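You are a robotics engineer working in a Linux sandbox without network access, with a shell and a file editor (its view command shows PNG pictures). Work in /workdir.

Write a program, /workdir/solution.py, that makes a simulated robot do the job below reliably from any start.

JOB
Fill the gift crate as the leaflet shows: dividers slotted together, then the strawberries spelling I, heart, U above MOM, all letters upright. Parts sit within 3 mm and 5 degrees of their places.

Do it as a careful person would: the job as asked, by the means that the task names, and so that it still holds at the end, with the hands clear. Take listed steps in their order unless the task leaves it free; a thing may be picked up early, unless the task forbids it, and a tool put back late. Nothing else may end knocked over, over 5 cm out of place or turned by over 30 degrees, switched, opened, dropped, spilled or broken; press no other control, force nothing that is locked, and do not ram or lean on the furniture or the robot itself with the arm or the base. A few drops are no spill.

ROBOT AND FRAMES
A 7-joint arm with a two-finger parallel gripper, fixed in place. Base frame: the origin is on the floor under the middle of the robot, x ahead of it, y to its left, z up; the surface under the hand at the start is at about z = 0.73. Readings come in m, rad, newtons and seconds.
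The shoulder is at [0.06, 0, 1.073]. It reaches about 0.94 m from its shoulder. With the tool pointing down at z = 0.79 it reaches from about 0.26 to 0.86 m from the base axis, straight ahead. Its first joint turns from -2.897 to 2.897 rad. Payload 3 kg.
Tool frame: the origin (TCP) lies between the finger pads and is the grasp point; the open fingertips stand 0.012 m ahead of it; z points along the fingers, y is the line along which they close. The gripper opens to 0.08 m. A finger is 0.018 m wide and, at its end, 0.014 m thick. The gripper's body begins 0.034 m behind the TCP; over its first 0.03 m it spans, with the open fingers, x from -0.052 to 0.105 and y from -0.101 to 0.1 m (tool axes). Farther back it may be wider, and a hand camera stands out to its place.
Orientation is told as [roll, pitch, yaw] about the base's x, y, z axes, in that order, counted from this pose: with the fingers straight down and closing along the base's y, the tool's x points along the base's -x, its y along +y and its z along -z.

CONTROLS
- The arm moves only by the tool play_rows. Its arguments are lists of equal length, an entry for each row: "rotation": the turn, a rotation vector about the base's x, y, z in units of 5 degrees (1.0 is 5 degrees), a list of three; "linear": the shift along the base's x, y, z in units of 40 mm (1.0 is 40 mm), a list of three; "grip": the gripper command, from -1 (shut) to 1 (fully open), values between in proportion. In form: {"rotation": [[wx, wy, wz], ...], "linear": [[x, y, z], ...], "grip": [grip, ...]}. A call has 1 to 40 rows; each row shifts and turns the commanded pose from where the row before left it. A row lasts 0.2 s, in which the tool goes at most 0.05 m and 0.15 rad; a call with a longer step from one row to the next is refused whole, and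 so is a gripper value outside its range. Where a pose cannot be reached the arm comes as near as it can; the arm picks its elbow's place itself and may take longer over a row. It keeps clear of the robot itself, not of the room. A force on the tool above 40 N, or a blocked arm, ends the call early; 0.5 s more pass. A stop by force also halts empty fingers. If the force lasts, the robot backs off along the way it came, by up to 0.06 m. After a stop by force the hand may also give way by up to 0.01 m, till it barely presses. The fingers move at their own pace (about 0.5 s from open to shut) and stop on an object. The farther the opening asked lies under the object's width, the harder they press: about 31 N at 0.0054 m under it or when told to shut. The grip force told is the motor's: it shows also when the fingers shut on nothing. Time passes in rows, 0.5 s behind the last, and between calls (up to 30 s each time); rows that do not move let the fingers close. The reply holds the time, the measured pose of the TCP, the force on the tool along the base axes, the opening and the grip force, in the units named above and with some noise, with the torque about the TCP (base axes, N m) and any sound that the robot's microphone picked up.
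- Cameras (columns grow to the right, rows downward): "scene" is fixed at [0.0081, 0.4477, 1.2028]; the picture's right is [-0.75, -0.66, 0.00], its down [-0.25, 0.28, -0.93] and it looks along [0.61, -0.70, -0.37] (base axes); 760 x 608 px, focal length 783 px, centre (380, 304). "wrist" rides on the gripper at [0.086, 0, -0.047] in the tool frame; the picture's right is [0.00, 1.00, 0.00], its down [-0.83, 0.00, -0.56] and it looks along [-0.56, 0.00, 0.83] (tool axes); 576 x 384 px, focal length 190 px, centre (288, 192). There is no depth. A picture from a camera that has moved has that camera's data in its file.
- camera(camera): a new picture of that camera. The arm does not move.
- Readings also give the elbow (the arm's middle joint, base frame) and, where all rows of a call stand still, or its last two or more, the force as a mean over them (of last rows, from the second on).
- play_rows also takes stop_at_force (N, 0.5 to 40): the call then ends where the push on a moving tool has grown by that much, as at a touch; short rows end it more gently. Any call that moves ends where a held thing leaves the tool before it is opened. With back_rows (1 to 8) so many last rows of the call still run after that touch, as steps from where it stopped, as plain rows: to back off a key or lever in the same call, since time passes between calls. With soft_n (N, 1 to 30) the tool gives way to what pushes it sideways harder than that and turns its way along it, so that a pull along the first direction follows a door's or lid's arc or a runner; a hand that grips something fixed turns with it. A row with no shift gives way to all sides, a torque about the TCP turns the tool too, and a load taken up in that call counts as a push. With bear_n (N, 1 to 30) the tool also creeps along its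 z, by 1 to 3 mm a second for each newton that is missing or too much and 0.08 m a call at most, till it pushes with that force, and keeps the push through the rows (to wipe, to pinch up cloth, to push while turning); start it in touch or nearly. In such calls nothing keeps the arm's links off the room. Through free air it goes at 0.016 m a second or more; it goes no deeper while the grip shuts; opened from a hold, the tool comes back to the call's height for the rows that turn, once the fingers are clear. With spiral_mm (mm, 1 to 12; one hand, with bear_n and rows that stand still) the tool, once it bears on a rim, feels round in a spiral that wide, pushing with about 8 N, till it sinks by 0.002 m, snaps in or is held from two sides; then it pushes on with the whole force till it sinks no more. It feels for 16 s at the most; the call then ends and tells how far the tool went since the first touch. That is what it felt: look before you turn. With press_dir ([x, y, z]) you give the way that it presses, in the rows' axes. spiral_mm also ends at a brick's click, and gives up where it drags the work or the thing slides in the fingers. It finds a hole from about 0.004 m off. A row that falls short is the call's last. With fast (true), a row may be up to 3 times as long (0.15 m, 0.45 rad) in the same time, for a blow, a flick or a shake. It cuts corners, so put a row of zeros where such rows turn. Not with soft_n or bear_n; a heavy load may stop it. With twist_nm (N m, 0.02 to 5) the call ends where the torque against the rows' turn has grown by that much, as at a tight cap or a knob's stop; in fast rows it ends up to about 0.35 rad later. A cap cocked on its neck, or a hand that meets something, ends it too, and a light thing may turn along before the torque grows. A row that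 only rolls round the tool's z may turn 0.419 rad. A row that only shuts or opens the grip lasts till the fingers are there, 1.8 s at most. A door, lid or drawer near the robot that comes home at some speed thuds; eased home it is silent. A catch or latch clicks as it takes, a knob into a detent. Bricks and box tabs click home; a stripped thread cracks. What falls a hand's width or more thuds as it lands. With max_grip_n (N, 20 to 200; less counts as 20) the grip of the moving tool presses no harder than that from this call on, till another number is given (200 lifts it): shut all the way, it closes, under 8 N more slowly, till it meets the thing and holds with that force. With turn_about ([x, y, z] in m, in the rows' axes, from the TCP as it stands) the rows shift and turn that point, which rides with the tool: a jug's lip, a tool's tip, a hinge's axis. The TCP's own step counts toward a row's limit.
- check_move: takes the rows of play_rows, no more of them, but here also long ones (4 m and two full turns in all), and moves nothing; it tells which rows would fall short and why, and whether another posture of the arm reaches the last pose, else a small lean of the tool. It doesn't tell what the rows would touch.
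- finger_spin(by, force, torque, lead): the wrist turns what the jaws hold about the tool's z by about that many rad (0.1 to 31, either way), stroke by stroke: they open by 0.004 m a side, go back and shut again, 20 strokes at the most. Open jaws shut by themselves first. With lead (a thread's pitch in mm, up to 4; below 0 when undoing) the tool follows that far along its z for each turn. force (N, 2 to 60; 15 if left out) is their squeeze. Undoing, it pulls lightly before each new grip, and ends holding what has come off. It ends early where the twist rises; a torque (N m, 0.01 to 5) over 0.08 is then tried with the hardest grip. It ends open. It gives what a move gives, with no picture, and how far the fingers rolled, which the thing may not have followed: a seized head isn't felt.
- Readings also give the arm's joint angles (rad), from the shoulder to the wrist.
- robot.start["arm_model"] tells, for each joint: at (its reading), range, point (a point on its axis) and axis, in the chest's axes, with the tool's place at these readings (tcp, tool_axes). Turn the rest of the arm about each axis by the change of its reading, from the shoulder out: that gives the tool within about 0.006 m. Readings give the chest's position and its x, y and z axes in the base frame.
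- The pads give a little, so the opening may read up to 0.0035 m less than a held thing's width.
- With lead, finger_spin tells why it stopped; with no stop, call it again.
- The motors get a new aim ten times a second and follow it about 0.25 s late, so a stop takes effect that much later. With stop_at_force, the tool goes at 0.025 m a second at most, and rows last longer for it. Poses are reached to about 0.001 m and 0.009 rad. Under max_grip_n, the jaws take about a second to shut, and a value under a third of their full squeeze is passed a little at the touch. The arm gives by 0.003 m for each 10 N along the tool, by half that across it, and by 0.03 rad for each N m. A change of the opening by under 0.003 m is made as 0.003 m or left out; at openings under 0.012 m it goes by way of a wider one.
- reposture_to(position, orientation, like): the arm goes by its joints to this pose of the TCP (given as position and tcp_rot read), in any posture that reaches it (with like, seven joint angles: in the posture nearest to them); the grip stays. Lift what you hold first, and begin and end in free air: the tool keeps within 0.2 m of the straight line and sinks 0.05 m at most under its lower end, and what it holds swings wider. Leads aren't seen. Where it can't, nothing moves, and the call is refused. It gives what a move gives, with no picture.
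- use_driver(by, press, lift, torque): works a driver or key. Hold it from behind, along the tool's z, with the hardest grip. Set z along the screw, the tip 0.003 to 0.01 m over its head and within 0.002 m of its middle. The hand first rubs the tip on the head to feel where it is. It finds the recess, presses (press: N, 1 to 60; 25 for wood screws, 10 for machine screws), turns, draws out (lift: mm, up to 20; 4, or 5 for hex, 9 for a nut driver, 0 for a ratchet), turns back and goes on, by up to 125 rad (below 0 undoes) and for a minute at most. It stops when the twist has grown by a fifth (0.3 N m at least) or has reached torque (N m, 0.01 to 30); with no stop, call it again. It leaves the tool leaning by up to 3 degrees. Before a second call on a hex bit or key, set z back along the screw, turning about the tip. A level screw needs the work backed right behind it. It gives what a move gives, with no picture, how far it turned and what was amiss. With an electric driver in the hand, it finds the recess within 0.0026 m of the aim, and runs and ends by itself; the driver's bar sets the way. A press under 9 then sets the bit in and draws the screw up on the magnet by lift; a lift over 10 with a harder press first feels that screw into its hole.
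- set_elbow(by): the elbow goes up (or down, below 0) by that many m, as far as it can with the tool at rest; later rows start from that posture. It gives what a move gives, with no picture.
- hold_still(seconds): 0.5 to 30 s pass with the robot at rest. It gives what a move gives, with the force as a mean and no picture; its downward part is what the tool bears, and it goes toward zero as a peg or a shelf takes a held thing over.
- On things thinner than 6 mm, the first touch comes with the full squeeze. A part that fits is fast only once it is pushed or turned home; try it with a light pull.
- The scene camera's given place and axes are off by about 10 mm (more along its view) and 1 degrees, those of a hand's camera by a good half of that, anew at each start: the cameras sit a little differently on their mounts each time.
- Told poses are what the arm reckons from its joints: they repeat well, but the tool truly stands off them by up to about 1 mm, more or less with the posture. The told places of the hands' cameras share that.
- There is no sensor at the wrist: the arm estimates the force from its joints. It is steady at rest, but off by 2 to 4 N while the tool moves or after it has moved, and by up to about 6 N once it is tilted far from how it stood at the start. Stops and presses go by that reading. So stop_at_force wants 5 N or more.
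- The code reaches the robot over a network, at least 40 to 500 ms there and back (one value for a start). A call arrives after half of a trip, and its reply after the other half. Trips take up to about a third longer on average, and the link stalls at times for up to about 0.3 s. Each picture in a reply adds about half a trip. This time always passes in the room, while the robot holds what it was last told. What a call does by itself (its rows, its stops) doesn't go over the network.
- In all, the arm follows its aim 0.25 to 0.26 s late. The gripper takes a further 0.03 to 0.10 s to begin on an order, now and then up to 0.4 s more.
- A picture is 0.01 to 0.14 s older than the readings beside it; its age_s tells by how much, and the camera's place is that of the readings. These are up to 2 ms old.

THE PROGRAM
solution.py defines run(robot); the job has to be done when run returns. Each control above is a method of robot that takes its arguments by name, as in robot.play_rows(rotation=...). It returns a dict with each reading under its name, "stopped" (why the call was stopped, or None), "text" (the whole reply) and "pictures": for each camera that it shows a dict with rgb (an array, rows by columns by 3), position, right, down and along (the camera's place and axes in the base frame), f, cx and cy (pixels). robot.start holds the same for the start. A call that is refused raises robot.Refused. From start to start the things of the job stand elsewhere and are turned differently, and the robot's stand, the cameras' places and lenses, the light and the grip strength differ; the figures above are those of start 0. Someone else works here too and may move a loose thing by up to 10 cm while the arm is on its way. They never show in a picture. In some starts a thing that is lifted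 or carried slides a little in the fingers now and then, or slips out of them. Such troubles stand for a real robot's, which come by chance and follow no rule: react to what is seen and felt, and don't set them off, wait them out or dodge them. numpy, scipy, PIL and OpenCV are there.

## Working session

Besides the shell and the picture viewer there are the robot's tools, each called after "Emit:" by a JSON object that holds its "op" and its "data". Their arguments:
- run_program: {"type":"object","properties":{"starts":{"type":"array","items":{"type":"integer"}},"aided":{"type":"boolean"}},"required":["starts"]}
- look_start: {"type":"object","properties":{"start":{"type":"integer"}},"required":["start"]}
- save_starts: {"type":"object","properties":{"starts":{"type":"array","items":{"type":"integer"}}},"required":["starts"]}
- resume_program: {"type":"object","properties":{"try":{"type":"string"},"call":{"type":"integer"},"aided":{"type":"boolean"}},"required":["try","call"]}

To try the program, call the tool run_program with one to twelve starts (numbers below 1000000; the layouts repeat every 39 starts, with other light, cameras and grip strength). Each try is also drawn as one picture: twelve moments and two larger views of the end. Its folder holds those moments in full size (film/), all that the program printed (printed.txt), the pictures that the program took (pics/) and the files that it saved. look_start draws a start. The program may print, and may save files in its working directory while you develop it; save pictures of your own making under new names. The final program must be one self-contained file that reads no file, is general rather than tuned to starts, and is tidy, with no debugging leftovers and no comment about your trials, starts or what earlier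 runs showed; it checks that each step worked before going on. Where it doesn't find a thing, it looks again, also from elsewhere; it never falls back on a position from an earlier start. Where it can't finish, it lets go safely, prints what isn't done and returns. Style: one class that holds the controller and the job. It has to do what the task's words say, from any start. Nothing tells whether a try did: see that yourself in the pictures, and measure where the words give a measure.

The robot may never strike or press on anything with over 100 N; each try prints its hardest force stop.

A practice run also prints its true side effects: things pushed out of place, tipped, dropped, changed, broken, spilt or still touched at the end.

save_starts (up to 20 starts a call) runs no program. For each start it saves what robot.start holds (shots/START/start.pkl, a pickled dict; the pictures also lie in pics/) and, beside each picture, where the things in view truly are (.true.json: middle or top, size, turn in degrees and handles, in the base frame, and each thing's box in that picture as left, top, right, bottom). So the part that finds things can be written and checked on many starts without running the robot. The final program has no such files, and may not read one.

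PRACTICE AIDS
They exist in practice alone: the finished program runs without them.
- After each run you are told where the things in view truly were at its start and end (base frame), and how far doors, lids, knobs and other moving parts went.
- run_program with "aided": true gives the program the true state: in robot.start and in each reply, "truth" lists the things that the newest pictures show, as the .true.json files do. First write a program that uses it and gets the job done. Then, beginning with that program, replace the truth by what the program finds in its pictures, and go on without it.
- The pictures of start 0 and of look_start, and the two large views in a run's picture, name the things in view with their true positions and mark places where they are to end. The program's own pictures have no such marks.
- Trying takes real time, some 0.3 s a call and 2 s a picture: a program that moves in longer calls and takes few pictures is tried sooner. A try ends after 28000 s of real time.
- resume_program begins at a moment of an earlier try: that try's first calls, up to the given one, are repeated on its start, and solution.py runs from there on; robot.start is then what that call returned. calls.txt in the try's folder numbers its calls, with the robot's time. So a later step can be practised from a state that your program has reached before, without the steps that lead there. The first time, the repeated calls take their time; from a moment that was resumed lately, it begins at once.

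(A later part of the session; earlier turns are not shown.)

```bash
cd /workdir; cat src/c_vision.py
```

```text
# ---------------------------------------------------------------- pictures

def make_view(picture, mount=np.eye(4)):
    """A picture with its camera; mount is the camera's true pose within its told one."""
    axes = np.array([picture[key] for key in ("right", "down", "along")], float).T
    told = frame(Rotation.from_matrix(axes).as_matrix(), picture["position"])
    image = np.asarray(picture["rgb"], np.float32)
    logs = np.log(cv2.GaussianBlur(image, (0, 0), 0.7) + 10)
    chroma = logs[..., ::2] - logs[..., 1:2]
    green = (chroma.max(2) < -0.01) & (logs[..., 1] > 4)
    table = np.median(logs[green], axis=0) if green.sum() > 500 else np.median(logs, axis=(0, 1))
    return SimpleNamespace(
        image=image, light=logs.mean(2) - table.mean(), chroma=chroma - (table[::2] - table[1]),
        told=told, pose=told @ mount, focal=float(picture["f"]), screens=[], slopes={},
        centre=np.array([picture["cx"], picture["cy"]]) - 0.5, size=np.array(image.shape[1::-1]))


def screened(view, things):
    """The same view, in which these things are known to hide what lies behind them."""
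    screens = view.screens + [(thing.pose, thing.shape.boxes) for thing in things]
    return SimpleNamespace(**{**vars(view), "screens": screens})


def project(view, points):
    """Pixels of points given in the camera's frame."""
    return points[..., :2] / np.maximum(points[..., 2:], 1e-3) * view.focal + view.centre


def sample(image, pixels, how=cv2.INTER_LINEAR):
    grid = pixels.reshape(len(pixels), -1, 2).astype(np.float32)
    return cv2.remap(image, grid, None, how).reshape(pixels.shape[:-1] + image.shape[2:])


def in_sight(view, pose, points):
    """Which of a thing's points are in the picture and behind none of the view's screens."""
    local = apply(inv(view.pose) @ pose, points)
    pixels = project(view, local)
    seen = (local[:, 2] > 0.02) & (pixels > 4).all(1) & (pixels < view.size - 5).all(1)
    for place, boxes in view.screens:
        back = inv(place)
        seen &= ~blocked(apply(back @ pose, points), (back @ view.pose)[:3, 3], boxes)
    return seen


def berry_edges(shape, camera):
    """The egg's outline, the cup's rim and foot, and both flanks of the letter's strokes, as this
    camera sees them."""
    local = apply(camera, shape.body)
    hull = cv2.convexHull((local[:, :2] / local[:, 2:]).astype(np.float32), returnPoints=False)
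    ring = shape.body[hull[:, 0]]
    ring = np.vstack([ring, ring[:1]])
    eye = inv(camera)[:3, 3]
    run = np.r_[0, np.cumsum(norm(np.diff(unit(ring - eye), axis=0), axis=1))]
    even = np.linspace(0, run[-1], 64, endpoint=False)
    rings = [np.stack([np.interp(even, run, ring[:, k]) for k in range(3)], -1),
             oval(CUP_RIM, CUP_HEIGHT, 44), oval(CUP_FOOT, 0, 32)]
    outline = np.vstack(rings)
    ahead = np.vstack([unit(np.roll(each, -1, 0) - np.roll(each, 1, 0)) for each in rings])
    bare = ~behind_berry(outline, unit(eye - outline)) & (outline[:, 1] < 18.5 * MM)
    bare[:64] &= rings[0][:, 2] > CUP_HEIGHT
    bare[-32:] &= eye[2] < 0
    sight = unit(shape.points - eye)
    facing = (sight * shape.normals).sum(1) < -0.3
    stroke, direction = shape.points[facing], shape.directions[facing]
    aside = 1.2 * MM * unit(np.cross(direction, sight[facing]))
    points = np.vstack([outline[bare], stroke + aside, stroke - aside])
    directions = np.vstack([ahead[bare], direction, -direction])
    signs = np.r_[np.zeros(bare.sum()), np.full(2 * len(stroke), -shape.letter_sign)]
    free = norm(points[:, None] - shape.points, axis=2).min(1) > 1.1 * MM
    return points[free], directions[free], signs[free]


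def visible_edges(view, shape, pose):
    """Edge points of a thing with their pixels, normals and the sign of the step in brightness
    along the normal (0 where either may be)."""
    camera = inv(view.pose) @ pose
    if shape.body is None:
        own = ~blocked(shape.points, inv(camera)[:3, 3], shape.boxes)
        points, directions, signs = shape.points[own], shape.directions[own], np.zeros(own.sum())
    else:
        points, directions, signs = berry_edges(shape, camera)
    pixels = project(view, apply(camera, points))
    ahead = project(view, apply(camera, points + MM * directions)) - pixels
    scale = view.focal * MM / np.maximum(apply(camera, points)[:, 2], 1e-3)
    seen = in_sight(view, pose, points) & (norm(ahead, axis=1) > 0.15 * scale)
    return points[seen], pixels[seen], unit(ahead[seen, ::-1] * [1, -1]), signs[seen]


def match_edges(view, shape, pose, reach):
    """Looks for the picture's edges within reach (pixels) of the model's."""
    points, pixels, normals, signs = visible_edges(view, shape, pose)
    if not len(points):
        return SimpleNamespace(points=points, pixels=pixels, normals=normals, signs=signs,
                               offsets=signs, weights=signs)
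    steps = np.arange(-reach - 1, reach + 1.01, 0.5)
    tangents = normals[:, ::-1] * [1, -1]
    grid = (pixels[:, None, None] + steps[:, None, None] * normals[:, None, None]
            + np.array([[-1], [0], [1]]) * tangents[:, None, None])
    colours = sample(view.image, grid, cv2.INTER_CUBIC).mean(2)
    change = colours[:, 2:] - colours[:, :-2]
    strength = np.where(signs[:, None] == 0, norm(change, axis=2), signs[:, None] * change.sum(2) / 1.7)
    before, here, after = strength[:, :-2], strength[:, 1:-1], strength[:, 2:]
    steps = steps[2:-2]
    merit = np.where((here > before) & (here >= after), here, 0) / (1 + (steps / (0.6 * reach)) ** 2)
    best = np.arange(len(points)), merit.argmax(1)
    bend = np.minimum(before[best] - 2 * here[best] + after[best], -1e-6)
    offsets = steps[best[1]] + np.clip(0.25 * (before[best] - after[best]) / bend, -0.5, 0.5)
    weights = np.clip((here[best] - 4) / 8, 0, 1) * (merit[best] > 0)
    return SimpleNamespace(points=points, pixels=pixels + offsets[:, None] * normals,
                           normals=normals, signs=signs, offsets=offsets, weights=weights)


def edge_equations(view, match, camera, softness):
    """Misfits of matched edges, their robust weights, and how they change with a twist of the
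    thing and with a twist of the camera."""
    local = apply(camera, match.points)
    misfit = ((project(view, local) - match.pixels) * match.normals).sum(1)
    pull = np.c_[match.normals, -(match.normals * local[:, :2]).sum(1) / local[:, 2]]
    pull *= view.focal / local[:, 2:]
    own = pull @ camera[:3, :3]
    weights = match.weights / (1 + (misfit / softness) ** 2)
    return misfit, weights, np.c_[own, np.cross(match.points, own)], -np.c_[pull, np.cross(local, pull)]


def fit(views, shape, pose, freedom, reaches=(4, 3, 2, 2), prior=None):
    """Refines a pose on the edges in the views. Freedom tells how far (mm, degrees, in the
    thing's axes) it is expected to lie from the prior pose. The quality is the share of the
    model's edges that the pictures bear out."""
    prior = pose if prior is None else prior
    stiffness = np.diag(1 / (np.array(freedom) * [MM, MM, MM, DEG, DEG, DEG]) ** 2)
    for reach in reaches:
        matches = [match_edges(view, shape, pose, reach) for view in views]
        for _ in range(4):
            normal, drive = stiffness.copy(), -stiffness @ to_twist(inv(prior) @ pose)
            for view, match in zip(views, matches):
                misfit, weights, slope, _ = edge_equations(view, match, inv(view.pose) @ pose, reach / 4)
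                normal += slope.T @ (slope * weights[:, None])
                drive -= slope.T @ (misfit * weights)
            pose = pose @ from_twist(np.linalg.solve(normal, drive))
    matches = [match_edges(view, shape, pose, 2) for view in views]
    good = np.concatenate([m.weights * (np.abs(m.offsets) < 0.9) for m in matches])
    letter = np.concatenate([m.signs != 0 for m in matches])
    points = np.vstack([m.points for m in matches])
    return SimpleNamespace(shape=shape, pose=pose, matches=matches, points=points, good=good,
                           quality=good.sum() / max(len(good), 30),
                           letter=good[letter].sum() / max(letter.sum(), 10))


def slope_images(view, blur):
    """Slopes of the brightness and of the colour, as a vector and as a tensor, kept below one."""
    if blur not in view.slopes:
        smooth = cv2.GaussianBlur(np.dstack([view.light, view.chroma]), (0, 0), blur)
        gx, gy = (cv2.Sobel(smooth, cv2.CV_32F, *order) * blur / 8 for order in ((1, 0), (0, 1)))
        xx, xy, yy = (gx * gx).sum(2), (gx * gy).sum(2), (gy * gy).sum(2)
        size = xx + yy + 0.04 ** 2
        view.slopes[blur] = (np.dstack([gx[..., 0], gy[..., 0]]) / np.sqrt(size)[..., None],
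                             np.dstack([xx - yy, 2 * xy]) / size[..., None])
    return view.slopes[blur]


def level_grid(radius, step):
    line = np.arange(-(radius // step), radius // step + 1) * step
    return np.array([(x, y, 0) for x in line for y in line if np.hypot(x, y) <= radius])


def search(view, shape, poses, radius, keep=1):
    """Shifts each pose over a level grid and returns those whose edges agree best."""
    distance = max((inv(view.pose) @ poses[0])[2, 3], 0.05)
    step = max(1.2 * distance / view.focal, radius / 12)
    vector, tensor = slope_images(view, 1.0 if step < 2 * distance / view.focal else 2.0)
    shifts, ranked = level_grid(radius, step), []
    for pose in poses:
        points, _, normals, signs = visible_edges(view, shape, pose)
        if len(points) < 20:
            continue
        every = slice(None, None, 1 + len(points) // 150)
        points, (nx, ny), signs = points[every], normals[every].T, signs[every]
        pixels = project(view, apply(inv(view.pose) @ pose, points) + (shifts @ view.pose[:3, :3])[:, None])
        merit = (sample(tensor, pixels) * np.c_[nx * nx - ny * ny, 2 * nx * ny]).sum(2)
        if signs.any():
            merit = np.where(signs == 0, merit, signs * (sample(vector, pixels) * np.c_[nx, ny]).sum(2))
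        merit = merit.sum(1) / (len(points) + 10)
        ranked.append((merit.max(), frame(None, shifts[merit.argmax()]) @ pose))
    return [pose for _, pose in sorted(ranked, key=lambda entry: -entry[0])[:keep]]


def from_above(view, image, z, step):
    """The image laid on the level plane at z within the arm's reach, and each cell's place."""
    x, y = np.meshgrid(np.arange(0.0, 1.05, step), np.arange(-0.95, 0.95, step), indexing="ij")
    places = np.dstack([x, y, 0 * x + z])
    local = apply(inv(view.pose), places)
    pixels = np.where(local[..., 2:] > 0.02, project(view, local), -9)
    return sample(image, pixels), places


def disc_mean(image, radius):
    x, y = np.mgrid[-int(radius):int(radius) + 1, -int(radius):int(radius) + 1]
    disc = (np.hypot(x, y) <= radius).astype(np.float32)
    return cv2.filter2D(image, -1, disc / disc.sum())


def peaks(view, merit, places, least, spacing, count):
    """The places of the highest peaks that are in sight and about within the arm's reach."""
    high = (merit > least) & (norm(places[..., :2] - SHOULDER[:2], axis=2) < 0.97)
    places = places[high][np.argsort(-merit[high])]
    places, found = places[in_sight(view, np.eye(4), places)], []
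    while len(found) < count and len(places):
        found.append(places[0])
        places = places[norm(places - places[0], axis=1) > spacing]
    return found


def woodness(view):
    return np.clip((view.chroma[..., 0] - view.chroma[..., 1] - 0.25) / 0.15, 0, 1)


def greenness(view):
    return np.clip((0.11 - view.chroma[..., 0]) / 0.05, 0, 1) * (view.chroma[..., 1] > -0.12)


def best_of(fits):
    return max(filter(None, fits), key=lambda found: found.quality, default=None)


def distinct(fits, spacing):
    """The fits from best to worst, without those that lie on a better one."""
    kept = []
    for found in sorted(fits, key=lambda each: -each.quality):
        if all(apart(found.pose, other.pose) > spacing for other in kept):
            kept.append(found)
    return kept


def find_crate_near(view, pose, radius, calibrated=True):
    """Before the camera is calibrated, the crate may also seem to stand too high or too low."""
    heights = [0] if calibrated else np.arange(-20, 21, 4) * MM
    freedom = (30, 30, 0.5, 0.1, 0.1, 20) if calibrated else (30, 30, 10, 2, 2, 20)
    poses = [pose @ level(0, 0, z, yaw * DEG) for z in heights for yaw in (-2, 0, 2)]
    return best_of(fit([view], CRATE, start, freedom, (5, 3, 2, 2))
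                   for start in search(view, CRATE, poses, radius, keep=1 if calibrated else 6))


def find_crate(view, calibrated=True):
    wood, places = from_above(view, woodness(view), TABLE_Z + CRATE_HEIGHT / 2, 5 * MM)
    fits = []
    for x, y, _ in peaks(view, disc_mean(wood, 14) - 0.5 * disc_mean(wood, 30), places, 0.3, 0.07, 5):
        poses = [level(x, y, TABLE_Z, yaw) for yaw in np.arange(0, 180, 4) * DEG]
        fits += [find_crate_near(view, start, 15 * MM, calibrated)
                 for start in search(view, CRATE, poses, 30 * MM, keep=2)]
        if fits and fits[-1] and best_of(fits).quality > 0.85:
            break
    return best_of(fits)


def find_leaflet(view, near):
    """The leaflet's front edge has paper behind it, and bare table before it and at its ends."""
    along = np.linspace(-0.2, 0.2, 41)
    paper = [(x, 6 * MM, 10 * MM) for x in along]
    bare = [(x, -8 * MM, 0) for x in along] + [(x, y * MM, 0) for x in (-0.23, 0.23) for y in range(0, 30, 4)]
    paper += [(x, y * MM, 1.77 * y * MM) for x in (-0.204, 0.204) for y in range(8, 100, 8)]
    green = greenness(view)
    white = (1 - green) * (1 - woodness(view)) * (view.light > -0.15)
    shifts, best = level_grid(0.2, 6 * MM), (0.55, None)
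    for yaw in np.arange(-44, 45, 2) * DEG:
        pose = level(*near[:2], TABLE_Z, azimuth(near) - np.pi / 2 + yaw)
        merit = sum(sample(image, project(view, apply(inv(view.pose), apply(pose, points) + shifts[:, None]))).mean(1)
                    for image, points in ((white - green, paper), (green - white, bare))) / 2
        if merit.max() > best[0]:
            best = merit.max(), frame(None, shifts[merit.argmax()]) @ pose
    return best[1]


def find_divider_near(view, pose, radius):
    """An upright divider that stands about at this pose; its length tells which kind it is."""
    fits = {}
    for shape in (LONG, SHORT):
        for start in search(view, shape, [pose @ level(0, 0, 0, yaw * DEG) for yaw in (-2, 0, 2)], radius):
            fits[shape.name] = fit([view], shape, start, (10, 10, 0.5, 0.5, 0.3, 5), (3, 2, 2))
    found = fits.get(LONG.name)
    if found:
        ends = [found.good[side * found.points[:, 0] > SHORT.length / 2 + 3 * MM] for side in (1, -1)]
        if min(end.mean() if len(end) else 1 for end in ends) < 0.55:
            found = fits.get(SHORT.name)
    return found if found and found.quality > 0.7 else None


def find_rack(view, crate):
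    wood, places = from_above(view, woodness(view), TABLE_Z + RACK_TOP, 5 * MM)
    wood *= (np.abs(apply(inv(crate), places)[..., :2]) > CRATE_HALF + 15 * MM).any(2)
    fits = []
    for x, y, _ in peaks(view, disc_mean(wood, 11) - 0.5 * disc_mean(wood, 26), places, 0.2, 0.06, 4):
        poses = [level(x, y, TABLE_Z, yaw) for yaw in np.arange(0, 180, 3) * DEG]
        fits += [fit([view], RACK, start, (30, 30, 0.5, 0.1, 0.1, 20), (5, 3, 2, 2))
                 for start in search(view, RACK, poses, 45 * MM, keep=3)]
    return best_of(fits)


def colour_misfit(shape, chroma, light):
    """Squared distance from a berry's colour, in units of its usual spread."""
    spread = 0.045 + 0.09 * np.abs(shape.colour[:2])
    return (((chroma - shape.colour[:2]) / spread) ** 2).sum(-1) + ((light - shape.colour[2]) / 0.4) ** 2


def likeness(view, shape, pose):
    """How well the picture shows the berry's letter on its coat, from 0 to 1."""
    camera = inv(view.pose) @ pose
    pixels = []
    for points, normals in ((shape.coat, shape.coat_normals), (shape.points, shape.normals)):
        facing = (unit(inv(camera)[:3, 3] - points) * normals).sum(1) > 0.35
        pixels.append(project(view, apply(camera, points[facing & in_sight(view, pose, points)])))
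    if min(map(len, pixels)) < 8:
        return 0.0
    coat, letter = (sample(view.light, each) for each in pixels)
    own = colour_misfit(shape, sample(view.chroma, pixels[0]), coat) < 14
    even = own & (np.abs(coat - np.median(coat)) < 0.45)
    contrast = np.clip(shape.letter_sign * (letter - coat[:, None]) / 0.25, -1, 1).mean()
    return max(contrast, 0) * min(1, even.mean() / 0.9)


def fit_berry(view, shape, pose, freedom=(8, 8, 3, 2, 2, 15), prior=None):
    found = fit([view], shape, pose, freedom, (3, 2, 2, 2), prior)
    found.quality *= likeness(view, shape, found.pose)
    return found


def find_berry_near(view, shape, place, radius):
    """An upright berry near this place, whichever way it is turned."""
    poses = [level(*place, yaw) for yaw in np.arange(0, 360, 10) * DEG]
    starts = [search(view, shape, poses[k:k + 6], radius) for k in range(0, 36, 6)]
    return best_of(fit_berry(view, shape, start[0]) for start in starts if start)


def roundness(view, z, step):
    """For each level place, how much of a berry-sized ring of edges lies around it."""
    colours, _ = from_above(view, np.dstack([view.light, 2 * view.chroma]), z, step)
    gx, gy = (cv2.Sobel(colours, cv2.CV_32F, *order) / 8 for order in ((1, 0), (0, 1)))
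    xx, xy, yy = (gx * gx).sum(2), (gx * gy).sum(2), (gy * gy).sum(2)
    size = xx + yy + 0.05 ** 2
    y, x = np.mgrid[-12:13, -12:13]
    ring = np.exp(-((np.hypot(x, y) * step - 21 * MM) / (5 * MM)) ** 2)
    angle = 2 * np.arctan2(y, x)
    return (cv2.filter2D((xx - yy) / size, -1, ring * np.cos(angle))
            + cv2.filter2D(2 * xy / size, -1, ring * np.sin(angle))) / ring.sum()


def find_berries(view, wanted):
    """The likeliest upright berries in the view, no more of each kind than are wanted."""
    z, step, berries = TABLE_Z + 2 * MM, 2.5 * MM, []
    rings = np.clip(roundness(view, z + BERRY_AXIS, step), 0, 0.4)
    for shape in BERRIES:
        count, fits = sum(each is shape for each in wanted), []
        likely = np.exp(-colour_misfit(shape, view.chroma, view.light) / 6).astype(np.float32)
        likely, places = from_above(view, likely, z + BERRY_AXIS, step)
        for x, y, _ in peaks(view, disc_mean(likely, 5.5) * rings, places, 0.03, 0.03, 6):
            if sum(found.quality > SURE for found in fits) >= count:
                break
            found = find_berry_near(view, shape, (x, y, z), 14 * MM)
            fits = distinct(fits + [found] * bool(found and found.quality > 0.3), 20 * MM)
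        berries += fits[:count]
    return distinct(berries, 20 * MM)


def solve_mount(views, matches, crate):
    """The camera's mount and the crate's pose that explain all views of the crate at once, with
    the worst view's misfit in pixels."""
    mount, start = np.eye(4), level(*crate[:2, 3], TABLE_Z, yaw_of(crate))
    stiffness = np.diag(1 / (np.array([6, 6, 6, 1, 1, 1, 50, 50, 0.3, 0.1, 0.1, 20])
                             * np.tile([MM, MM, MM, DEG, DEG, DEG], 2)) ** 2)
    for softness in (30, 10, 3, 1, 1, 0.5, 0.5, 0.5):
        normal, worst = stiffness.copy(), 0.0
        drive = -stiffness @ np.r_[to_twist(mount), to_twist(inv(start) @ crate)]
        for view, match in zip(views, matches):
            misfit, weights, own, camera = edge_equations(view, match, inv(view.told @ mount) @ crate, softness)
            slope = np.c_[camera, own]
            normal += slope.T @ (slope * weights[:, None])
            drive -= slope.T @ (misfit * weights)
            worst = max(worst, np.percentile(np.abs(misfit[match.weights > 0.5]), 70))
        step = np.linalg.solve(normal, drive)
        mount, crate = mount @ from_twist(step[:6]), crate @ from_twist(step[6:])
    return mount, crate, worst
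```

```bash
cd /workdir; cat src/c_wide.py
```

```text
# ---------------------------------------------------------------- parts that lie anyhow

def poses_from(rotations, middles, shape):
    poses = np.tile(np.eye(4), (len(middles), 1, 1))
    poses[:, :3, :3] = rotations.as_matrix()
    poses[:, :3, 3] = middles - poses[:, :3, :3] @ shape.middle
    return poses


def middle_of(part):
    return apply(part.pose, part.shape.middle)


def pixels_of(view, poses, points):
    """Pixels of the points for each of many poses, and the eye's place in each pose's frame."""
    cameras = (inv(view.pose) @ poses).astype(np.float32)
    local = points.astype(np.float32) @ cameras[:, :3, :3].transpose(0, 2, 1) + cameras[:, None, :3, 3]
    return project(view, local), -np.einsum("nij,ni->nj", cameras[:, :3, :3], cameras[:, :3, 3])


def swarm(merit, shape, poses, spread):
    """The best pose that random steps from these lead to. The steps (mm, degrees) shrink from round
    to round, while the poorer poses are given up."""
    chance, spread = np.random.default_rng(len(poses)), np.array(spread) * [MM, MM, MM, DEG, DEG, DEG]
    merits = np.concatenate([merit(poses[k:k + 3000]) for k in range(0, len(poses), 3000)])
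    for stage, count in enumerate((200, 150, 100, 60, 40, 25, 15, 10, 8)):
        best = np.argsort(-merits)[:count]
        brood = min(2400 // len(best), 100)
        steps = chance.normal(size=(len(best), brood, 6)) * chance.random((len(best), brood, 1)) * spread * 0.85 ** stage
        steps[:, 0] = 0
        steps = steps.reshape(-1, 6)
        tried = np.repeat(poses[best], brood, 0) @ poses_from(Rotation.from_rotvec(steps[:, 3:]),
                                                              shape.middle + steps[:, :3], shape)
        merits = merit(tried).reshape(-1, brood)
        poses, merits = tried.reshape(-1, brood, 4, 4)[np.arange(len(best)), merits.argmax(1)], merits.max(1)
    return poses[np.argsort(-merits)]


def colour_odds(view, colour, spread):
    """From 1 where a pixel is far likelier on a thing of this colour than elsewhere in the picture, to -1."""
    colours, step = np.dstack([view.chroma, view.light]), np.array([0.04, 0.04, 0.15])
    cells = np.ravel_multi_index(np.clip(colours / step + 24, 0, 47).astype(int).transpose(2, 0, 1), (48,) * 3)
    usual = gaussian_filter(np.bincount(cells.ravel(), minlength=48 ** 3).reshape((48,) * 3) / cells.size, 0.8)
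    usual = usual.ravel()[cells] / step.prod() + 0.05
    own = np.exp(-(((colours - colour) / spread) ** 2).sum(2) / 2) / (np.prod(spread) * (2 * np.pi) ** 1.5)
    return ((own - usual) / (own + usual)).astype(np.float32)


def covered(view, pose, hulls):
    """The pixels that these convex clouds of points cover."""
    mask = np.zeros(view.light.shape, np.uint8)
    for points in hulls:
        local = apply(inv(view.pose) @ pose, points)
        if (local[:, 2] > 0.01).all():
            cv2.fillConvexPoly(mask, cv2.convexHull(np.round(project(view, local)).astype(np.int32)), 1)
    return mask > 0


def corners_of(boxes):
    return np.stack([np.where(ends, boxes[:, 1], boxes[:, 0]) for ends in product((0, 1), repeat=3)], 1)


def berry_merit(views, shape, known):
    """Rates poses by how well the berry's coat, cup, leaves and letter cover pixels that look so."""
    looks = []
    for view in views:
        coat = colour_odds(view, shape.colour - [0, 0, 0.2], np.r_[0.045 + 0.09 * np.abs(shape.colour[:2]), 0.45])
        cup, gap = colour_odds(view, CUP_COLOUR, (0.08, 0.06, 0.4)), colour_odds(view, GAP_COLOUR, (0.12, 0.09, 0.4))
        leaf = cv2.dilate(colour_odds(view, LEAF_COLOUR, (0.1, 0.2, 0.4)), np.ones((3, 3)))
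        stroke = np.clip(cv2.morphologyEx(shape.letter_sign * view.light, cv2.MORPH_TOPHAT, np.ones((9, 9))) / 0.3 - 1, 0, 1)
        stroke = cv2.dilate(stroke, np.ones((3, 3)))
        maps = np.array([np.maximum(coat, stroke - 0.6), cup, gap, leaf + 0.6, stroke - 0.4])
        for other in known:
            if other.shape.body is not None:
                maps[:, covered(view, other.pose, [other.shape.solid])] = -0.4
        maps[:, covered(view, view.hand, corners_of(view.screens[0][1]))] = 0
        looks.append([cv2.GaussianBlur(each, (0, 0), 1.0) for each in maps])
    letter, normals = shape.points[::3], shape.normals[::3]

    def merit(poses):
        total = 0
        for view, maps in zip(views, looks):
            pixels, eyes = pixels_of(view, poses, np.vstack([shape.skin, letter]))
            towards = unit(eyes - shape.middle)
            shown = np.hstack([shape.shown[NEAREST_DIRECTION.query(towards)[1]],
                               0.35 / len(letter) * np.maximum(towards @ normals.T, 0)])
            kinds = np.r_[shape.kinds, [LETTER] * len(letter)]
            for kind, each in enumerate(maps):
                total += (sample(each, pixels[:, kinds == kind]) * shown[:, kinds == kind]).sum(1)
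        return total / len(views)
    return merit


def divider_merit(views, shape, known):
    """Rates poses by how well the slat's edges and notches lie on edges that no known thing explains,
    and its faces on even, pale wood."""
    x, top = shape.length / 2, DIVIDER_HEIGHT
    face = np.array([(u, 0, v * top) for u in np.linspace(-x + 5 * MM, x - 5 * MM, 10) for v in (0.27, 0.73)])
    points = np.vstack([shape.points[::3], shape.notches[::2]])
    directions = np.vstack([shape.directions[::3], np.tile([0, 0, 1], (len(shape.notches[::2]), 1))])
    faces = np.vstack([shape.faces[::3], np.sign(shape.notches[::2]) * [0, 1, 0]])
    maps = []
    for view in views:
        tensor = slope_images(view, 1.3)[1]
        pale = colour_odds(view, SLAT_COLOUR, (0.06, 0.07, 0.45)) - norm(tensor, axis=2)
        explained = np.zeros(pale.shape, np.uint8)
        for thing in known:
            if thing.shape is LONG or thing.shape is SHORT:
                explained |= covered(view, thing.pose, corners_of(thing.shape.boxes))
        explained = cv2.dilate(explained, np.ones((5, 5))) > 0
        maps.append((tensor * ~explained[..., None], np.where(explained, -0.3, pale)))

    def merit(poses):
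        total = 0
        for view, (tensor, pale) in zip(views, maps):
            pixels, eyes = pixels_of(view, poses, np.vstack([points, points + MM * directions, face]))
            pixels, ahead, inside = np.split(pixels, [len(points), 2 * len(points)], axis=1)
            facing = sum((eyes[:, None, k] - points[:, k]) * faces[:, k] > 0 for k in range(3)) > 0
            tx, ty = unit(ahead - pixels).transpose(2, 0, 1)
            along = (sample(tensor, pixels) * np.dstack([ty * ty - tx * tx, -2 * tx * ty])).sum(2)
            total += 0.7 * (along * facing).sum(1) / facing.sum(1) + 0.3 * sample(pale, inside).mean(1)
        return total / len(views)
    return merit


def sunk_into(thing, points):
    """How deep each cloud of points reaches into the thing, beyond a millimetre."""
    local = apply(inv(thing.pose), points).astype(np.float32)
    depth = 0
    for low, high in thing.shape.boxes:
        inside = np.minimum(local - low, high - local)
        depth = np.maximum(depth, np.minimum(np.minimum(inside[..., 0], inside[..., 1]), inside[..., 2]).max(-1) - MM)
    return depth


def find_fallen(views, shape, known, near, radius):
    """The likeliest pose of a part that lies within the radius of a point, whichever way up."""
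    chance, count = np.random.default_rng(0), 6000 if shape.body is not None else 30000
    angle, distance = chance.uniform(0, 2 * np.pi, count), radius * np.sqrt(chance.random(count))
    middles = np.c_[near[0] + distance * np.cos(angle), near[1] + distance * np.sin(angle),
                    TABLE_Z + chance.uniform(2, 45, count) * MM]
    if shape.body is None:
        rotations = Rotation.from_euler("xyz", chance.uniform(-1, 1, (count, 3)) * [np.pi, 15 * DEG, np.pi])
        merit, spread = divider_merit(views, shape, known), (25, 8, 8, 40, 8, 8)
    else:
        rotations = Rotation.random(count, chance)
        merit, spread = berry_merit(views, shape, known), (8, 8, 8, 35, 35, 35)

    def plausible(poses):
        points = shape.solid[::5] @ poses[:, :3, :3].transpose(0, 2, 1) + poses[:, None, :3, 3]
        lowest = points[..., 2].min(1) - TABLE_Z
        sunk = sum(sunk_into(thing, points) for thing in known if thing.shape.body is None)
        return merit(poses) - 20 * np.abs(lowest - np.clip(lowest, 0, 45 * MM)) - 40 * sunk
    rough = swarm(plausible, shape, poses_from(rotations, middles, shape), spread)
    views = [screened(view, known) for view in views]
    fits = [fit(views, shape, pose, (4, 4, 4, 12, 12, 12), (5, 4, 3, 2, 2)) for pose in rough]
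    for found, merit in zip(fits, plausible(np.array([found.pose for found in fits]))):
        found.edges, found.merit = found.quality, merit
        found.quality = (found.quality + merit) / 2
    return best_of(fits)
```

```bash
cd /workdir; cat src/d_job.py
```

```text
# ---------------------------------------------------------------- what the arm can do

PLACES = [SimpleNamespace(shape=shape, within=level(x * MM, y * MM, CRATE_FLOOR, yaw * DEG))
          for shape, x, y, yaw in (
              (LONG, 0, 0, 0), (SHORT, -28, 0, 90), (SHORT, 28, 0, 90),
              (BERRY_I, -56, 34, 0), (BERRY_HEART, 0, 34, 0), (BERRY_U, 56, 34, 0),
              (BERRY_M, -56, -34, 0), (BERRY_O, 0, -34, 0), (BERRY_M, 56, -34, 0))]
TRAVEL_Z = TABLE_Z + 88 * MM
HOVER = 48 * MM
BERRY_OPENING = 50 * MM
DIVIDER_OPENING = 22 * MM


def wrist_turn(hand):
    """The hand's yaw as the last joint has to make it."""
    return wrap(yaw_of(hand) - azimuth(hand[:3, 3]) - 45 * DEG) + 45 * DEG


def reachable(hand, margin=6 * MM):
    axis = hand[:3, 2]
    flange = hand[:3, 3] + 0.207 * axis
    inward = SHOULDER - flange
    wrist = flange + 0.088 * unit(inward - axis * (inward @ axis))
    return 0.27 < norm(wrist - SHOULDER) < 0.7194 - margin and abs(wrist_turn(hand) - 45 * DEG) < 155 * DEG


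def between(start, goal, step, swing):
    """Poses from start to goal, a row apart, that turn the way round which the wrist can go."""
    ends = []
    for hand in (start, goal):
        lean = to_twist(hand @ level(0, 0, 0, -yaw_of(hand)))[3:]
        ends.append(np.r_[hand[:3, 3], lean, azimuth(hand[:3, 3]) + wrist_turn(hand)])
    span = ends[1] - ends[0]
    count = int(max(norm(span[:3]) / step, (norm(span[3:6]) + abs(span[6])) / swing)) + 1
    return [frame(turn(*each[3:6]) @ turn(z=each[6]), each[:3]) for each in np.linspace(*ends, count + 1)[1:]]


def outward(point):
    return np.array([np.cos(azimuth(point)), np.sin(azimuth(point)), 0])


def pulled_in(hand, by):
    return frame(None, -by * outward(hand[:3, 3])) @ hand


def within_reach(hand):
    return pulled_in(hand, max(0, norm(hand[:2, 3] - SHOULDER[:2]) - 0.785))


def clearance(hand, opening, things):
    """The least gap between the hand and the table or any of the things."""
    boxes = hand_boxes(opening)
    corners = np.array([np.where(ends, boxes[:, 1], boxes[:, 0]) for ends in product((0, 1), repeat=3)])
    gaps = [gap_to_boxes(apply(inv(hand) @ thing.pose, thing.shape.solid), boxes)
            for thing in things if apart(thing.pose, hand) < 0.4]
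    return min(gaps + [apply(hand, corners)[..., 2].min() - TABLE_Z - 4 * MM])


def holds(shape):
    """Ways to hold a part, as the hand's pose in the part's frame, each with its cost."""
    if shape.body is None:
        aside = -3 * MM if shape is LONG else 17 * MM
        return [(0, level(0, 0, DIVIDER_HEIGHT, yaw) @ level(aside, 0, 0)) for yaw in (0, np.pi)]
    ways = []
    for pitch, roll, yaw in product(range(-30, 31, 5), range(-20, 21, 5), (90, -90)):
        rotation = turn(y=roll * DEG) @ turn(x=pitch * DEG) @ turn(z=yaw * DEG)
        hand = frame(rotation, (0, BERRY_WIDEST, BERRY_AXIS)) @ level(0, 0, FINGERTIP - 4.5 * MM)
        ways.append((np.hypot(pitch, 1.3 * roll) + 2 * (yaw < 0), hand))
    return sorted(ways, key=lambda way: way[0])


# ---------------------------------------------------------------- controller and job

class GiftCrateJob:
    """A step that doesn't work raises RuntimeError; the job then frees the hand, looks and tries again."""

    def __init__(self, robot):
        self.robot = robot
        self.read(robot.start)
        self.aim, self.opening = self.hand, 0.08
        self.told_camera = inv(self.hand) @ make_view(robot.start["pictures"]["wrist"]).told
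        self.mount, self.calibrated = np.eye(4), False
        self.crate = self.rack = self.leaflet = self.held = None
        self.loose, self.filled = [], []

    # ------------------------------------------------------------ moving

    def read(self, reply):
        self.hand = frame(Rotation.from_euler("xyz", reply["tcp_rot"]).as_matrix(), reply["position"])
        self.width = reply["grip_width"]

    def play(self, poses, **options):
        """Takes the hand through the poses, one to a row. Tells why it was stopped, if it was."""
        for first in range(0, len(poses), 40):
            chain = [self.aim] + poses[first:first + 40]
            steps = list(zip(chain, chain[1:]))
            reply = self.robot.play_rows(
                rotation=[(to_twist(b @ inv(a))[3:] / (5 * DEG)).tolist() for a, b in steps],
                linear=[((b - a)[:3, 3] / 0.04).tolist() for a, b in steps],
                grip=[self.opening / 0.04 - 1] * len(steps), **options)
            self.read(reply)
            stopped = reply["stopped"] or ("out of reach" if "out of reach" in reply["text"] else None)
            if stopped:
                self.aim = self.hand
                return stopped
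            self.aim = chain[-1] @ from_twist(0.4 * to_twist(inv(chain[-1]) @ self.hand))
        return None

    def path(self, goals, step, swing=0.14):
        poses = [self.aim]
        for goal in goals:
            poses += between(poses[-1], goal, step, swing)
        return poses[1:]

    def move(self, *goals, step=30 * MM):
        poses = self.path(goals, step)
        stopped = self.play(poses + poses[-1:])
        if stopped:
            raise RuntimeError(f"a move was stopped: {stopped}")

    def feel(self, *goals, force=8):
        """Goes slowly through the goals until something is touched. Tells how far is left to go."""
        self.play(self.path(goals, 4 * MM, 0.02), stop_at_force=force)
        return (inv(goals[-1]) @ self.hand)[2, 3]

    def settle(self, goal, within):
        for _ in range(3):
            if apart(self.hand, goal) < within:
                break
            self.aim = self.hand
            self.move(goal)

    def set_grip(self, opening, **options):
        self.opening = opening
        self.play([self.aim] * 2, **options)

    def travel(self, goal):
        """Up, across and down to the goal, drawing back from the leaflet where that is in the way."""
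        up, over = (raised(hand, max(0, TRAVEL_Z - hand[2, 3])) for hand in (self.aim, goal))
        leaflet = [self.leaflet] if self.leaflet else []
        for back in (0, 0.04, 0.08, 0.14):
            goals = [up] + [pulled_in(hand, back) for hand in (up, over) if back] + [over, goal]
            if all(clearance(hand, 0.08, leaflet) > 5 * MM for hand in self.path(goals, 0.02)):
                break
        self.move(*goals, step=(25 if self.held else 40) * MM)

    # ------------------------------------------------------------ looking

    def look(self):
        view = make_view(self.robot.camera(camera="wrist")["pictures"]["wrist"], self.mount)
        view.hand = view.told @ inv(self.told_camera)
        view.screens = [(view.hand, finger_boxes(self.width, (1 if self.calibrated else 7) * MM))]
        return screened(view, [self.leaflet] if self.leaflet else [])

    def look_over(self, point, z, ahead=0.0, turned=0.0, pitch=0.0):
        hand = level(*point[:2], z, azimuth(point) + turned * DEG) @ frame(turn(y=pitch * DEG), (ahead, 0, 0))
        hand = within_reach(hand)
        while clearance(hand, 0.08, [self.leaflet] if self.leaflet else []) < 10 * MM:
            hand = pulled_in(hand, 0.02)
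        self.travel(hand)
        return self.look()

    def sweep(self):
        """Views of the whole table, from the middle outward."""
        for bearing, turned in product((10, -20, 40, -45, 65), (0, 60)):
            point = SHOULDER + 0.6 * np.array([np.cos(bearing * DEG), np.sin(bearing * DEG), 0])
            yield self.look_over(point, TABLE_Z + 0.24, turned=turned)

    def contents(self):
        return [SimpleNamespace(shape=place.shape, pose=self.crate.pose @ place.within) for place in self.filled]

    def things(self, but=None):
        known = [self.crate, self.leaflet] + self.contents() + self.loose
        return [thing for thing in known if thing and thing is not but]

    def note_crate(self, found):
        """The crate is the same when turned half round; the message keeps the direction it had."""
        if not found or found.quality < 0.7:
            return False
        heading = yaw_of(self.crate.pose) if self.filled else azimuth(found.pose[:3, 3]) - 80 * DEG
        if abs(wrap(yaw_of(found.pose) - heading)) > np.pi / 2:
            found.pose = found.pose @ level(0, 0, 0, np.pi)
        self.crate = found
        return True

    def see_crate(self, view):
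        """Finds the crate in this view, where it last was or elsewhere."""
        if self.held:
            view = screened(view, [SimpleNamespace(shape=self.held.shape, pose=view.hand @ self.held.pose)])
        if self.crate:
            near = screened(view, self.contents() + self.loose)
            if self.note_crate(find_crate_near(near, self.crate.pose, 12 * MM, self.calibrated)):
                return True
        return self.note_crate(find_crate(view, self.calibrated))

    def locate_crate(self):
        """A view from high over the crate."""
        for _ in range(3):
            if self.crate:
                view = self.look_over(self.crate.pose[:3, 3], TABLE_Z + 0.22, -0.04)
                if self.see_crate(view):
                    return view
            if not any(self.see_crate(view) for view in self.sweep()):
                break
        raise RuntimeError("the crate was not found")

    def calibrate(self):
        """Finds how the camera sits on the hand from views of the crate from several sides."""
        views, matches = [], []
        for z, ahead, turned, pitch in ((0.11, 0, 0, 0), (0.08, 0, -90, 0), (0.11, -0.04, -30, -20),
                                        (0.12, 0.02, 30, 20), (0.08, 0, 90, 0), (0.08, 0, 150, 0)):
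            view = self.look_over(self.crate.pose[:3, 3], TABLE_Z + z, ahead, turned, pitch)
            found = find_crate_near(view, self.crate.pose, 25 * MM, calibrated=False)
            if found and found.quality > 0.65:
                views.append(view)
                matches += found.matches
                self.mount, self.crate.pose, misfit = solve_mount(views, matches, self.crate.pose)
        self.calibrated = len(views) >= 5 and misfit < 1.2
        if not self.calibrated:
            self.mount = np.eye(4)
            raise RuntimeError("the views of the crate don't agree")

    def see_leaflet(self, view):
        middle = self.crate.pose[:3, 3]
        view.screens = view.screens[:1]
        pose = find_leaflet(view, middle + 0.2 * outward(middle))
        if pose is not None:
            self.leaflet = SimpleNamespace(shape=LEAFLET, pose=pose)

    def missing(self):
        return [place.shape for place in PLACES if not any(place is other for other in self.filled)]

    def note_loose(self, parts):
        """Newly seen parts replace those known at their places, and the oldest of their kind."""
        kept, missing = [], self.missing()
        for part in parts + self.loose:
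            room = sum(shape is part.shape for shape in missing) - sum(each.shape is part.shape for each in kept)
            if room > 0 and all(apart(part.pose, each.pose) > 20 * MM for each in kept):
                kept.append(part)
        self.loose = kept

    def see_berries(self, view):
        seen = find_berries(screened(view, [self.crate] + self.contents()), self.missing())
        sure = [part for part in seen if part.quality > SURE]
        self.note_loose(sure + self.loose + [part for part in seen if part.quality <= SURE])

    def see_dividers(self, view):
        view = screened(view, [self.crate])
        found = find_rack(view, self.crate.pose)
        if found and found.quality > 0.6:
            self.rack = found
            slots = [SimpleNamespace(shape=SHORT, pose=found.pose @ level(0, k * RACK_PITCH, RACK_TOP))
                     for k in (-1, 0, 1)]
            self.note_loose(list(filter(None, (
                find_divider_near(screened(view, [other for other in slots if other is not slot]), slot.pose, 8 * MM)
                for slot in slots))))

    def survey(self, shape):
        """Looks for the loose parts of this kind, from one place after another."""
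        see = self.see_dividers if shape.body is None else self.see_berries
        see(self.locate_crate())
        kin = [part for part in self.loose if (part.shape.body is None) == (shape.body is None)]
        if kin:
            middle = np.mean([part.pose[:3, 3] for part in kin], axis=0)
            see(self.look_over(middle, TABLE_Z + (0.11 if shape.body is None else 0.17), 0.02))
        views = self.sweep()
        while not any(part.shape is shape for part in self.loose):
            view = next(views, None)
            if view is None:
                raise RuntimeError(f"the {shape.name} was not found")
            see(view)

    def see_part(self, view, part):
        """Finds a loose part again from close by."""
        view = screened(view, self.things(but=part))
        if part.shape.body is None:
            starts = search(view, part.shape, [part.pose @ level(0, 0, 0, a * DEG) for a in (-2, 0, 2)], 6 * MM)
            found = best_of(fit([view], part.shape, start, (3, 5, 0.5, 0.5, 0.3, 5), (3, 2, 2)) for start in starts)
        else:
            found = find_berry_near(view, part.shape, part.pose[:3, 3], 14 * MM)
        return found if found and found.quality > SURE else None

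    def see_held(self, view):
        """Measures how the held part sits in the fingers."""
        shape, pose = self.held.shape, view.hand @ self.held.pose
        if shape.body is None:
            found = fit([view], shape, pose, (5, 1, 3, 0.3, 5, 1), (6, 4, 3, 2, 2))
        else:
            found = fit_berry(view, shape, pose, (1, 5, 3, 10, 3, 8))
        self.held.pose = inv(view.hand) @ found.pose
        return found

    # ------------------------------------------------------------ taking and putting

    def plan_hold(self, part, target):
        """The best way to take a part. Second comes whether it can go straight to the target so."""
        opening = DIVIDER_OPENING if part.shape.body is None else BERRY_OPENING
        others, ranked = self.things(but=part), []
        base = part.pose if tilt_of(part.pose) > 8 * DEG else level(*part.pose[:3, 3], yaw_of(part.pose))
        for cost, hold in holds(part.shape):
            hand = base @ hold
            if not (reachable(hand) and reachable(hand @ level(0, 0, HOVER))):
                continue
            gap = min(clearance(hand @ level(0, 0, up), opening, others) for up in (0, HOVER / 2))
            straight = tilt_of(hold) < 6 * DEG and bool(self.goals(part.shape, target, inv(hold)))
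            cost += 30 * (not straight) + 10 * max(0, 4 - gap / MM) + abs(wrist_turn(hand) - 45 * DEG) / 2
            ranked.append((cost, hand, straight))
        if not ranked:
            raise RuntimeError(f"the {part.shape.name} is out of reach")
        return min(ranked, key=lambda entry: entry[0])[1:]

    def goals(self, shape, target, in_hand):
        """The hand's poses that bring a held part to the target; a divider may go in either way round."""
        flips = (0, np.pi) if shape.body is None else (0,)
        hands = [target @ level(0, 0, 0, flip) @ inv(in_hand) for flip in flips]
        return sorted((hand for hand in hands if reachable(hand)), key=lambda hand: abs(wrist_turn(hand) - 45 * DEG))

    def take(self, part, target):
        """Grips a loose part. Tells whether it can go straight to the target in this grip."""
        divider = part.shape.body is None
        self.opening = DIVIDER_OPENING if divider else BERRY_OPENING
        hand, straight = self.plan_hold(part, target)
        for _ in range(4):
            self.travel(hand @ level(0, 0, HOVER))
            found = self.see_part(self.look(), part)
            if not found:
                self.loose = [other for other in self.loose if other is not part]
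                raise RuntimeError(f"the {part.shape.name} is no longer where it was")
            part.pose, before = found.pose, hand
            hand, straight = self.plan_hold(part, target)
            shift = to_twist(inv(before) @ hand)
            if norm(shift[:3]) < 8 * MM and norm(shift[3:]) < 12 * DEG:
                break
        self.move(hand @ level(0, 0, HOVER), hand @ level(0, 0, 30 * MM))
        if self.feel(hand) > 2 * MM:
            raise RuntimeError(f"the fingers met something over the {part.shape.name}")
        self.set_grip(0.0, max_grip_n=200 if divider else 20)
        self.loose = [other for other in self.loose if other is not part]
        if not (1 * MM < self.width < 7 * MM if divider else 28 * MM < self.width < 38 * MM):
            raise RuntimeError(f"the fingers missed the {part.shape.name}")
        self.held = SimpleNamespace(shape=part.shape, pose=inv(self.hand) @ part.pose)
        self.held.pose[1, 3] = 0
        self.move(raised(self.aim, 12 * MM), step=6 * MM)
        return straight

    def let_go(self):
        self.held = None
        self.set_grip(min(self.width + 12 * MM, 0.08))
        self.move(self.aim @ level(0, 0, HOVER), step=15 * MM)

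    def aim_at(self, place):
        """Brings the held part over its place, checking part and crate in one picture.
        Returns the hand's pose that seats it."""
        def seating():
            goals = self.goals(place.shape, self.crate.pose @ place.within, self.held.pose)
            if not goals:
                raise RuntimeError("the place is out of reach in this grip")
            return goals[0]

        for _ in range(4):
            goal = seating()
            self.travel(raised(goal, 32 * MM if place.shape.body is None else 44 * MM))
            view = self.look()
            self.see_held(view)
            if not self.see_crate(view):
                self.locate_crate()
            elif apart(goal, seating()) < 5 * MM:
                return seating()
        raise RuntimeError("the part doesn't come to rest over its place")

    def insert_divider(self, place):
        """One end goes into its slot first and slides up to the wall; the other end then fits too."""
        for _ in range(4):
            seat = self.aim_at(place) @ self.held.pose
            side, half = np.sign(-self.held.pose[2, 0] or 1), place.shape.length / 2
            steps = [seat @ frame(turn(y=side * rise * MM / (2 * half)), (side * (half + shift * MM), 0, lift * MM))
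                     @ level(-side * half, 0, 0) @ inv(self.held.pose)
                     for shift, lift, rise in ((-1.5, 29, 18), (-1.5, 15, 18), (1.5, 15, 18), (2.5, 15, 3),
                                               (1.7, 10, 0), (1.7, -1, 0))]
            self.move(steps[0])
            if self.feel(*steps[1:], force=15) < 4 * MM:
                return self.let_go()
            self.move(raised(self.aim, 30 * MM), step=6 * MM)
        raise RuntimeError("the divider doesn't go into its slots")

    def set_berry(self, place):
        goal = self.aim_at(place)
        lowest = self.crate.pose[2, 3] + CRATE_HEIGHT + FINGERTIP + 1.5 * MM
        goal = raised(goal, max(0, lowest - goal[2, 3]))
        self.move(raised(goal, 30 * MM))
        if self.feel(goal) > 2.5 * MM:
            raise RuntimeError("the berry met something over its cell")
        self.settle(goal, 1 * MM)
        self.let_go()

    def free_spot(self, near):
        """A patch of bare table, as near as may be, where a berry can be taken in any direction."""
        view = self.look_over(near - 0.12 * outward(near), TRAVEL_Z + 0.02)
        bare, places = from_above(view, greenness(view).astype(np.float32), TABLE_Z, 5 * MM)
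        room = cv2.distanceTransform((cv2.blur(bare, (3, 3)) > 0.6).astype(np.uint8), cv2.DIST_L2, 5) * 5 * MM
        reach = norm(places[..., :2] - SHOULDER[:2], axis=2)
        spots = places[(room > 55 * MM) & (reach > 0.38) & (reach < 0.75)]
        if not len(spots):
            raise RuntimeError("no free spot was seen")
        return spots[norm(spots - near, axis=1).argmin()]

    def park(self, target):
        """Sets the held berry down on the table, turned as its place wants, to take it anew."""
        spot = self.free_spot(self.crate.pose[:3, 3] - 0.15 * outward(self.crate.pose[:3, 3]))
        shape = self.held.shape
        for off in sorted(range(-180, 180, 15), key=abs):
            pose = level(*spot, yaw_of(target) + off * DEG)
            hand = pose @ inv(self.held.pose)
            if reachable(hand) and clearance(hand, BERRY_OPENING, self.things()) > 3 * MM:
                break
        self.travel(raised(hand, 15 * MM))
        self.feel(raised(hand, 0.5 * MM), force=6)
        self.let_go()
        self.note_loose([SimpleNamespace(shape=shape, pose=pose)])

    def check(self, place):
        view = self.look()
        if not self.see_crate(view):
            view = self.locate_crate()
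        target = self.crate.pose @ place.within
        view = screened(view, self.things())
        if place.shape.body is None:
            found = fit([view], place.shape, target, (2, 1, 3, 1, 2, 1))
        else:
            found = fit_berry(view, place.shape, target, (4, 4, 1, 3, 3, 8))
        return found, to_twist(inv(target) @ found.pose)

    def fill(self, place):
        if not any(part.shape is place.shape for part in self.loose):
            self.survey(place.shape)
        target = self.crate.pose @ place.within
        part = min((part for part in self.loose if part.shape is place.shape),
                   key=lambda part: norm(part.pose[:2, 3] - SHOULDER[:2]))
        if not self.take(part, target):
            return self.park(target)
        if place.shape.body is None:
            self.insert_divider(place)
        else:
            self.set_berry(place)
        self.check(place)
        self.filled.append(place)

    def recover(self):
        if self.held and self.width > 1 * MM:
            raise SystemExit
        self.held = None
        self.let_go()

    def run(self):
        self.note_crate(find_crate(make_view(self.robot.start["pictures"]["wrist"]), False))
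        self.see_leaflet(self.locate_crate())
        self.calibrate()
        self.see_leaflet(self.locate_crate())
        for place in PLACES:
            for _ in range(5):
                if any(place is other for other in self.filled):
                    break
                try:
                    self.fill(place)
                except RuntimeError as trouble:
                    print(f"{place.shape.name}: {trouble}")
                    self.recover()
        self.locate_crate()


def run(robot):
    GiftCrateJob(robot).run()
```

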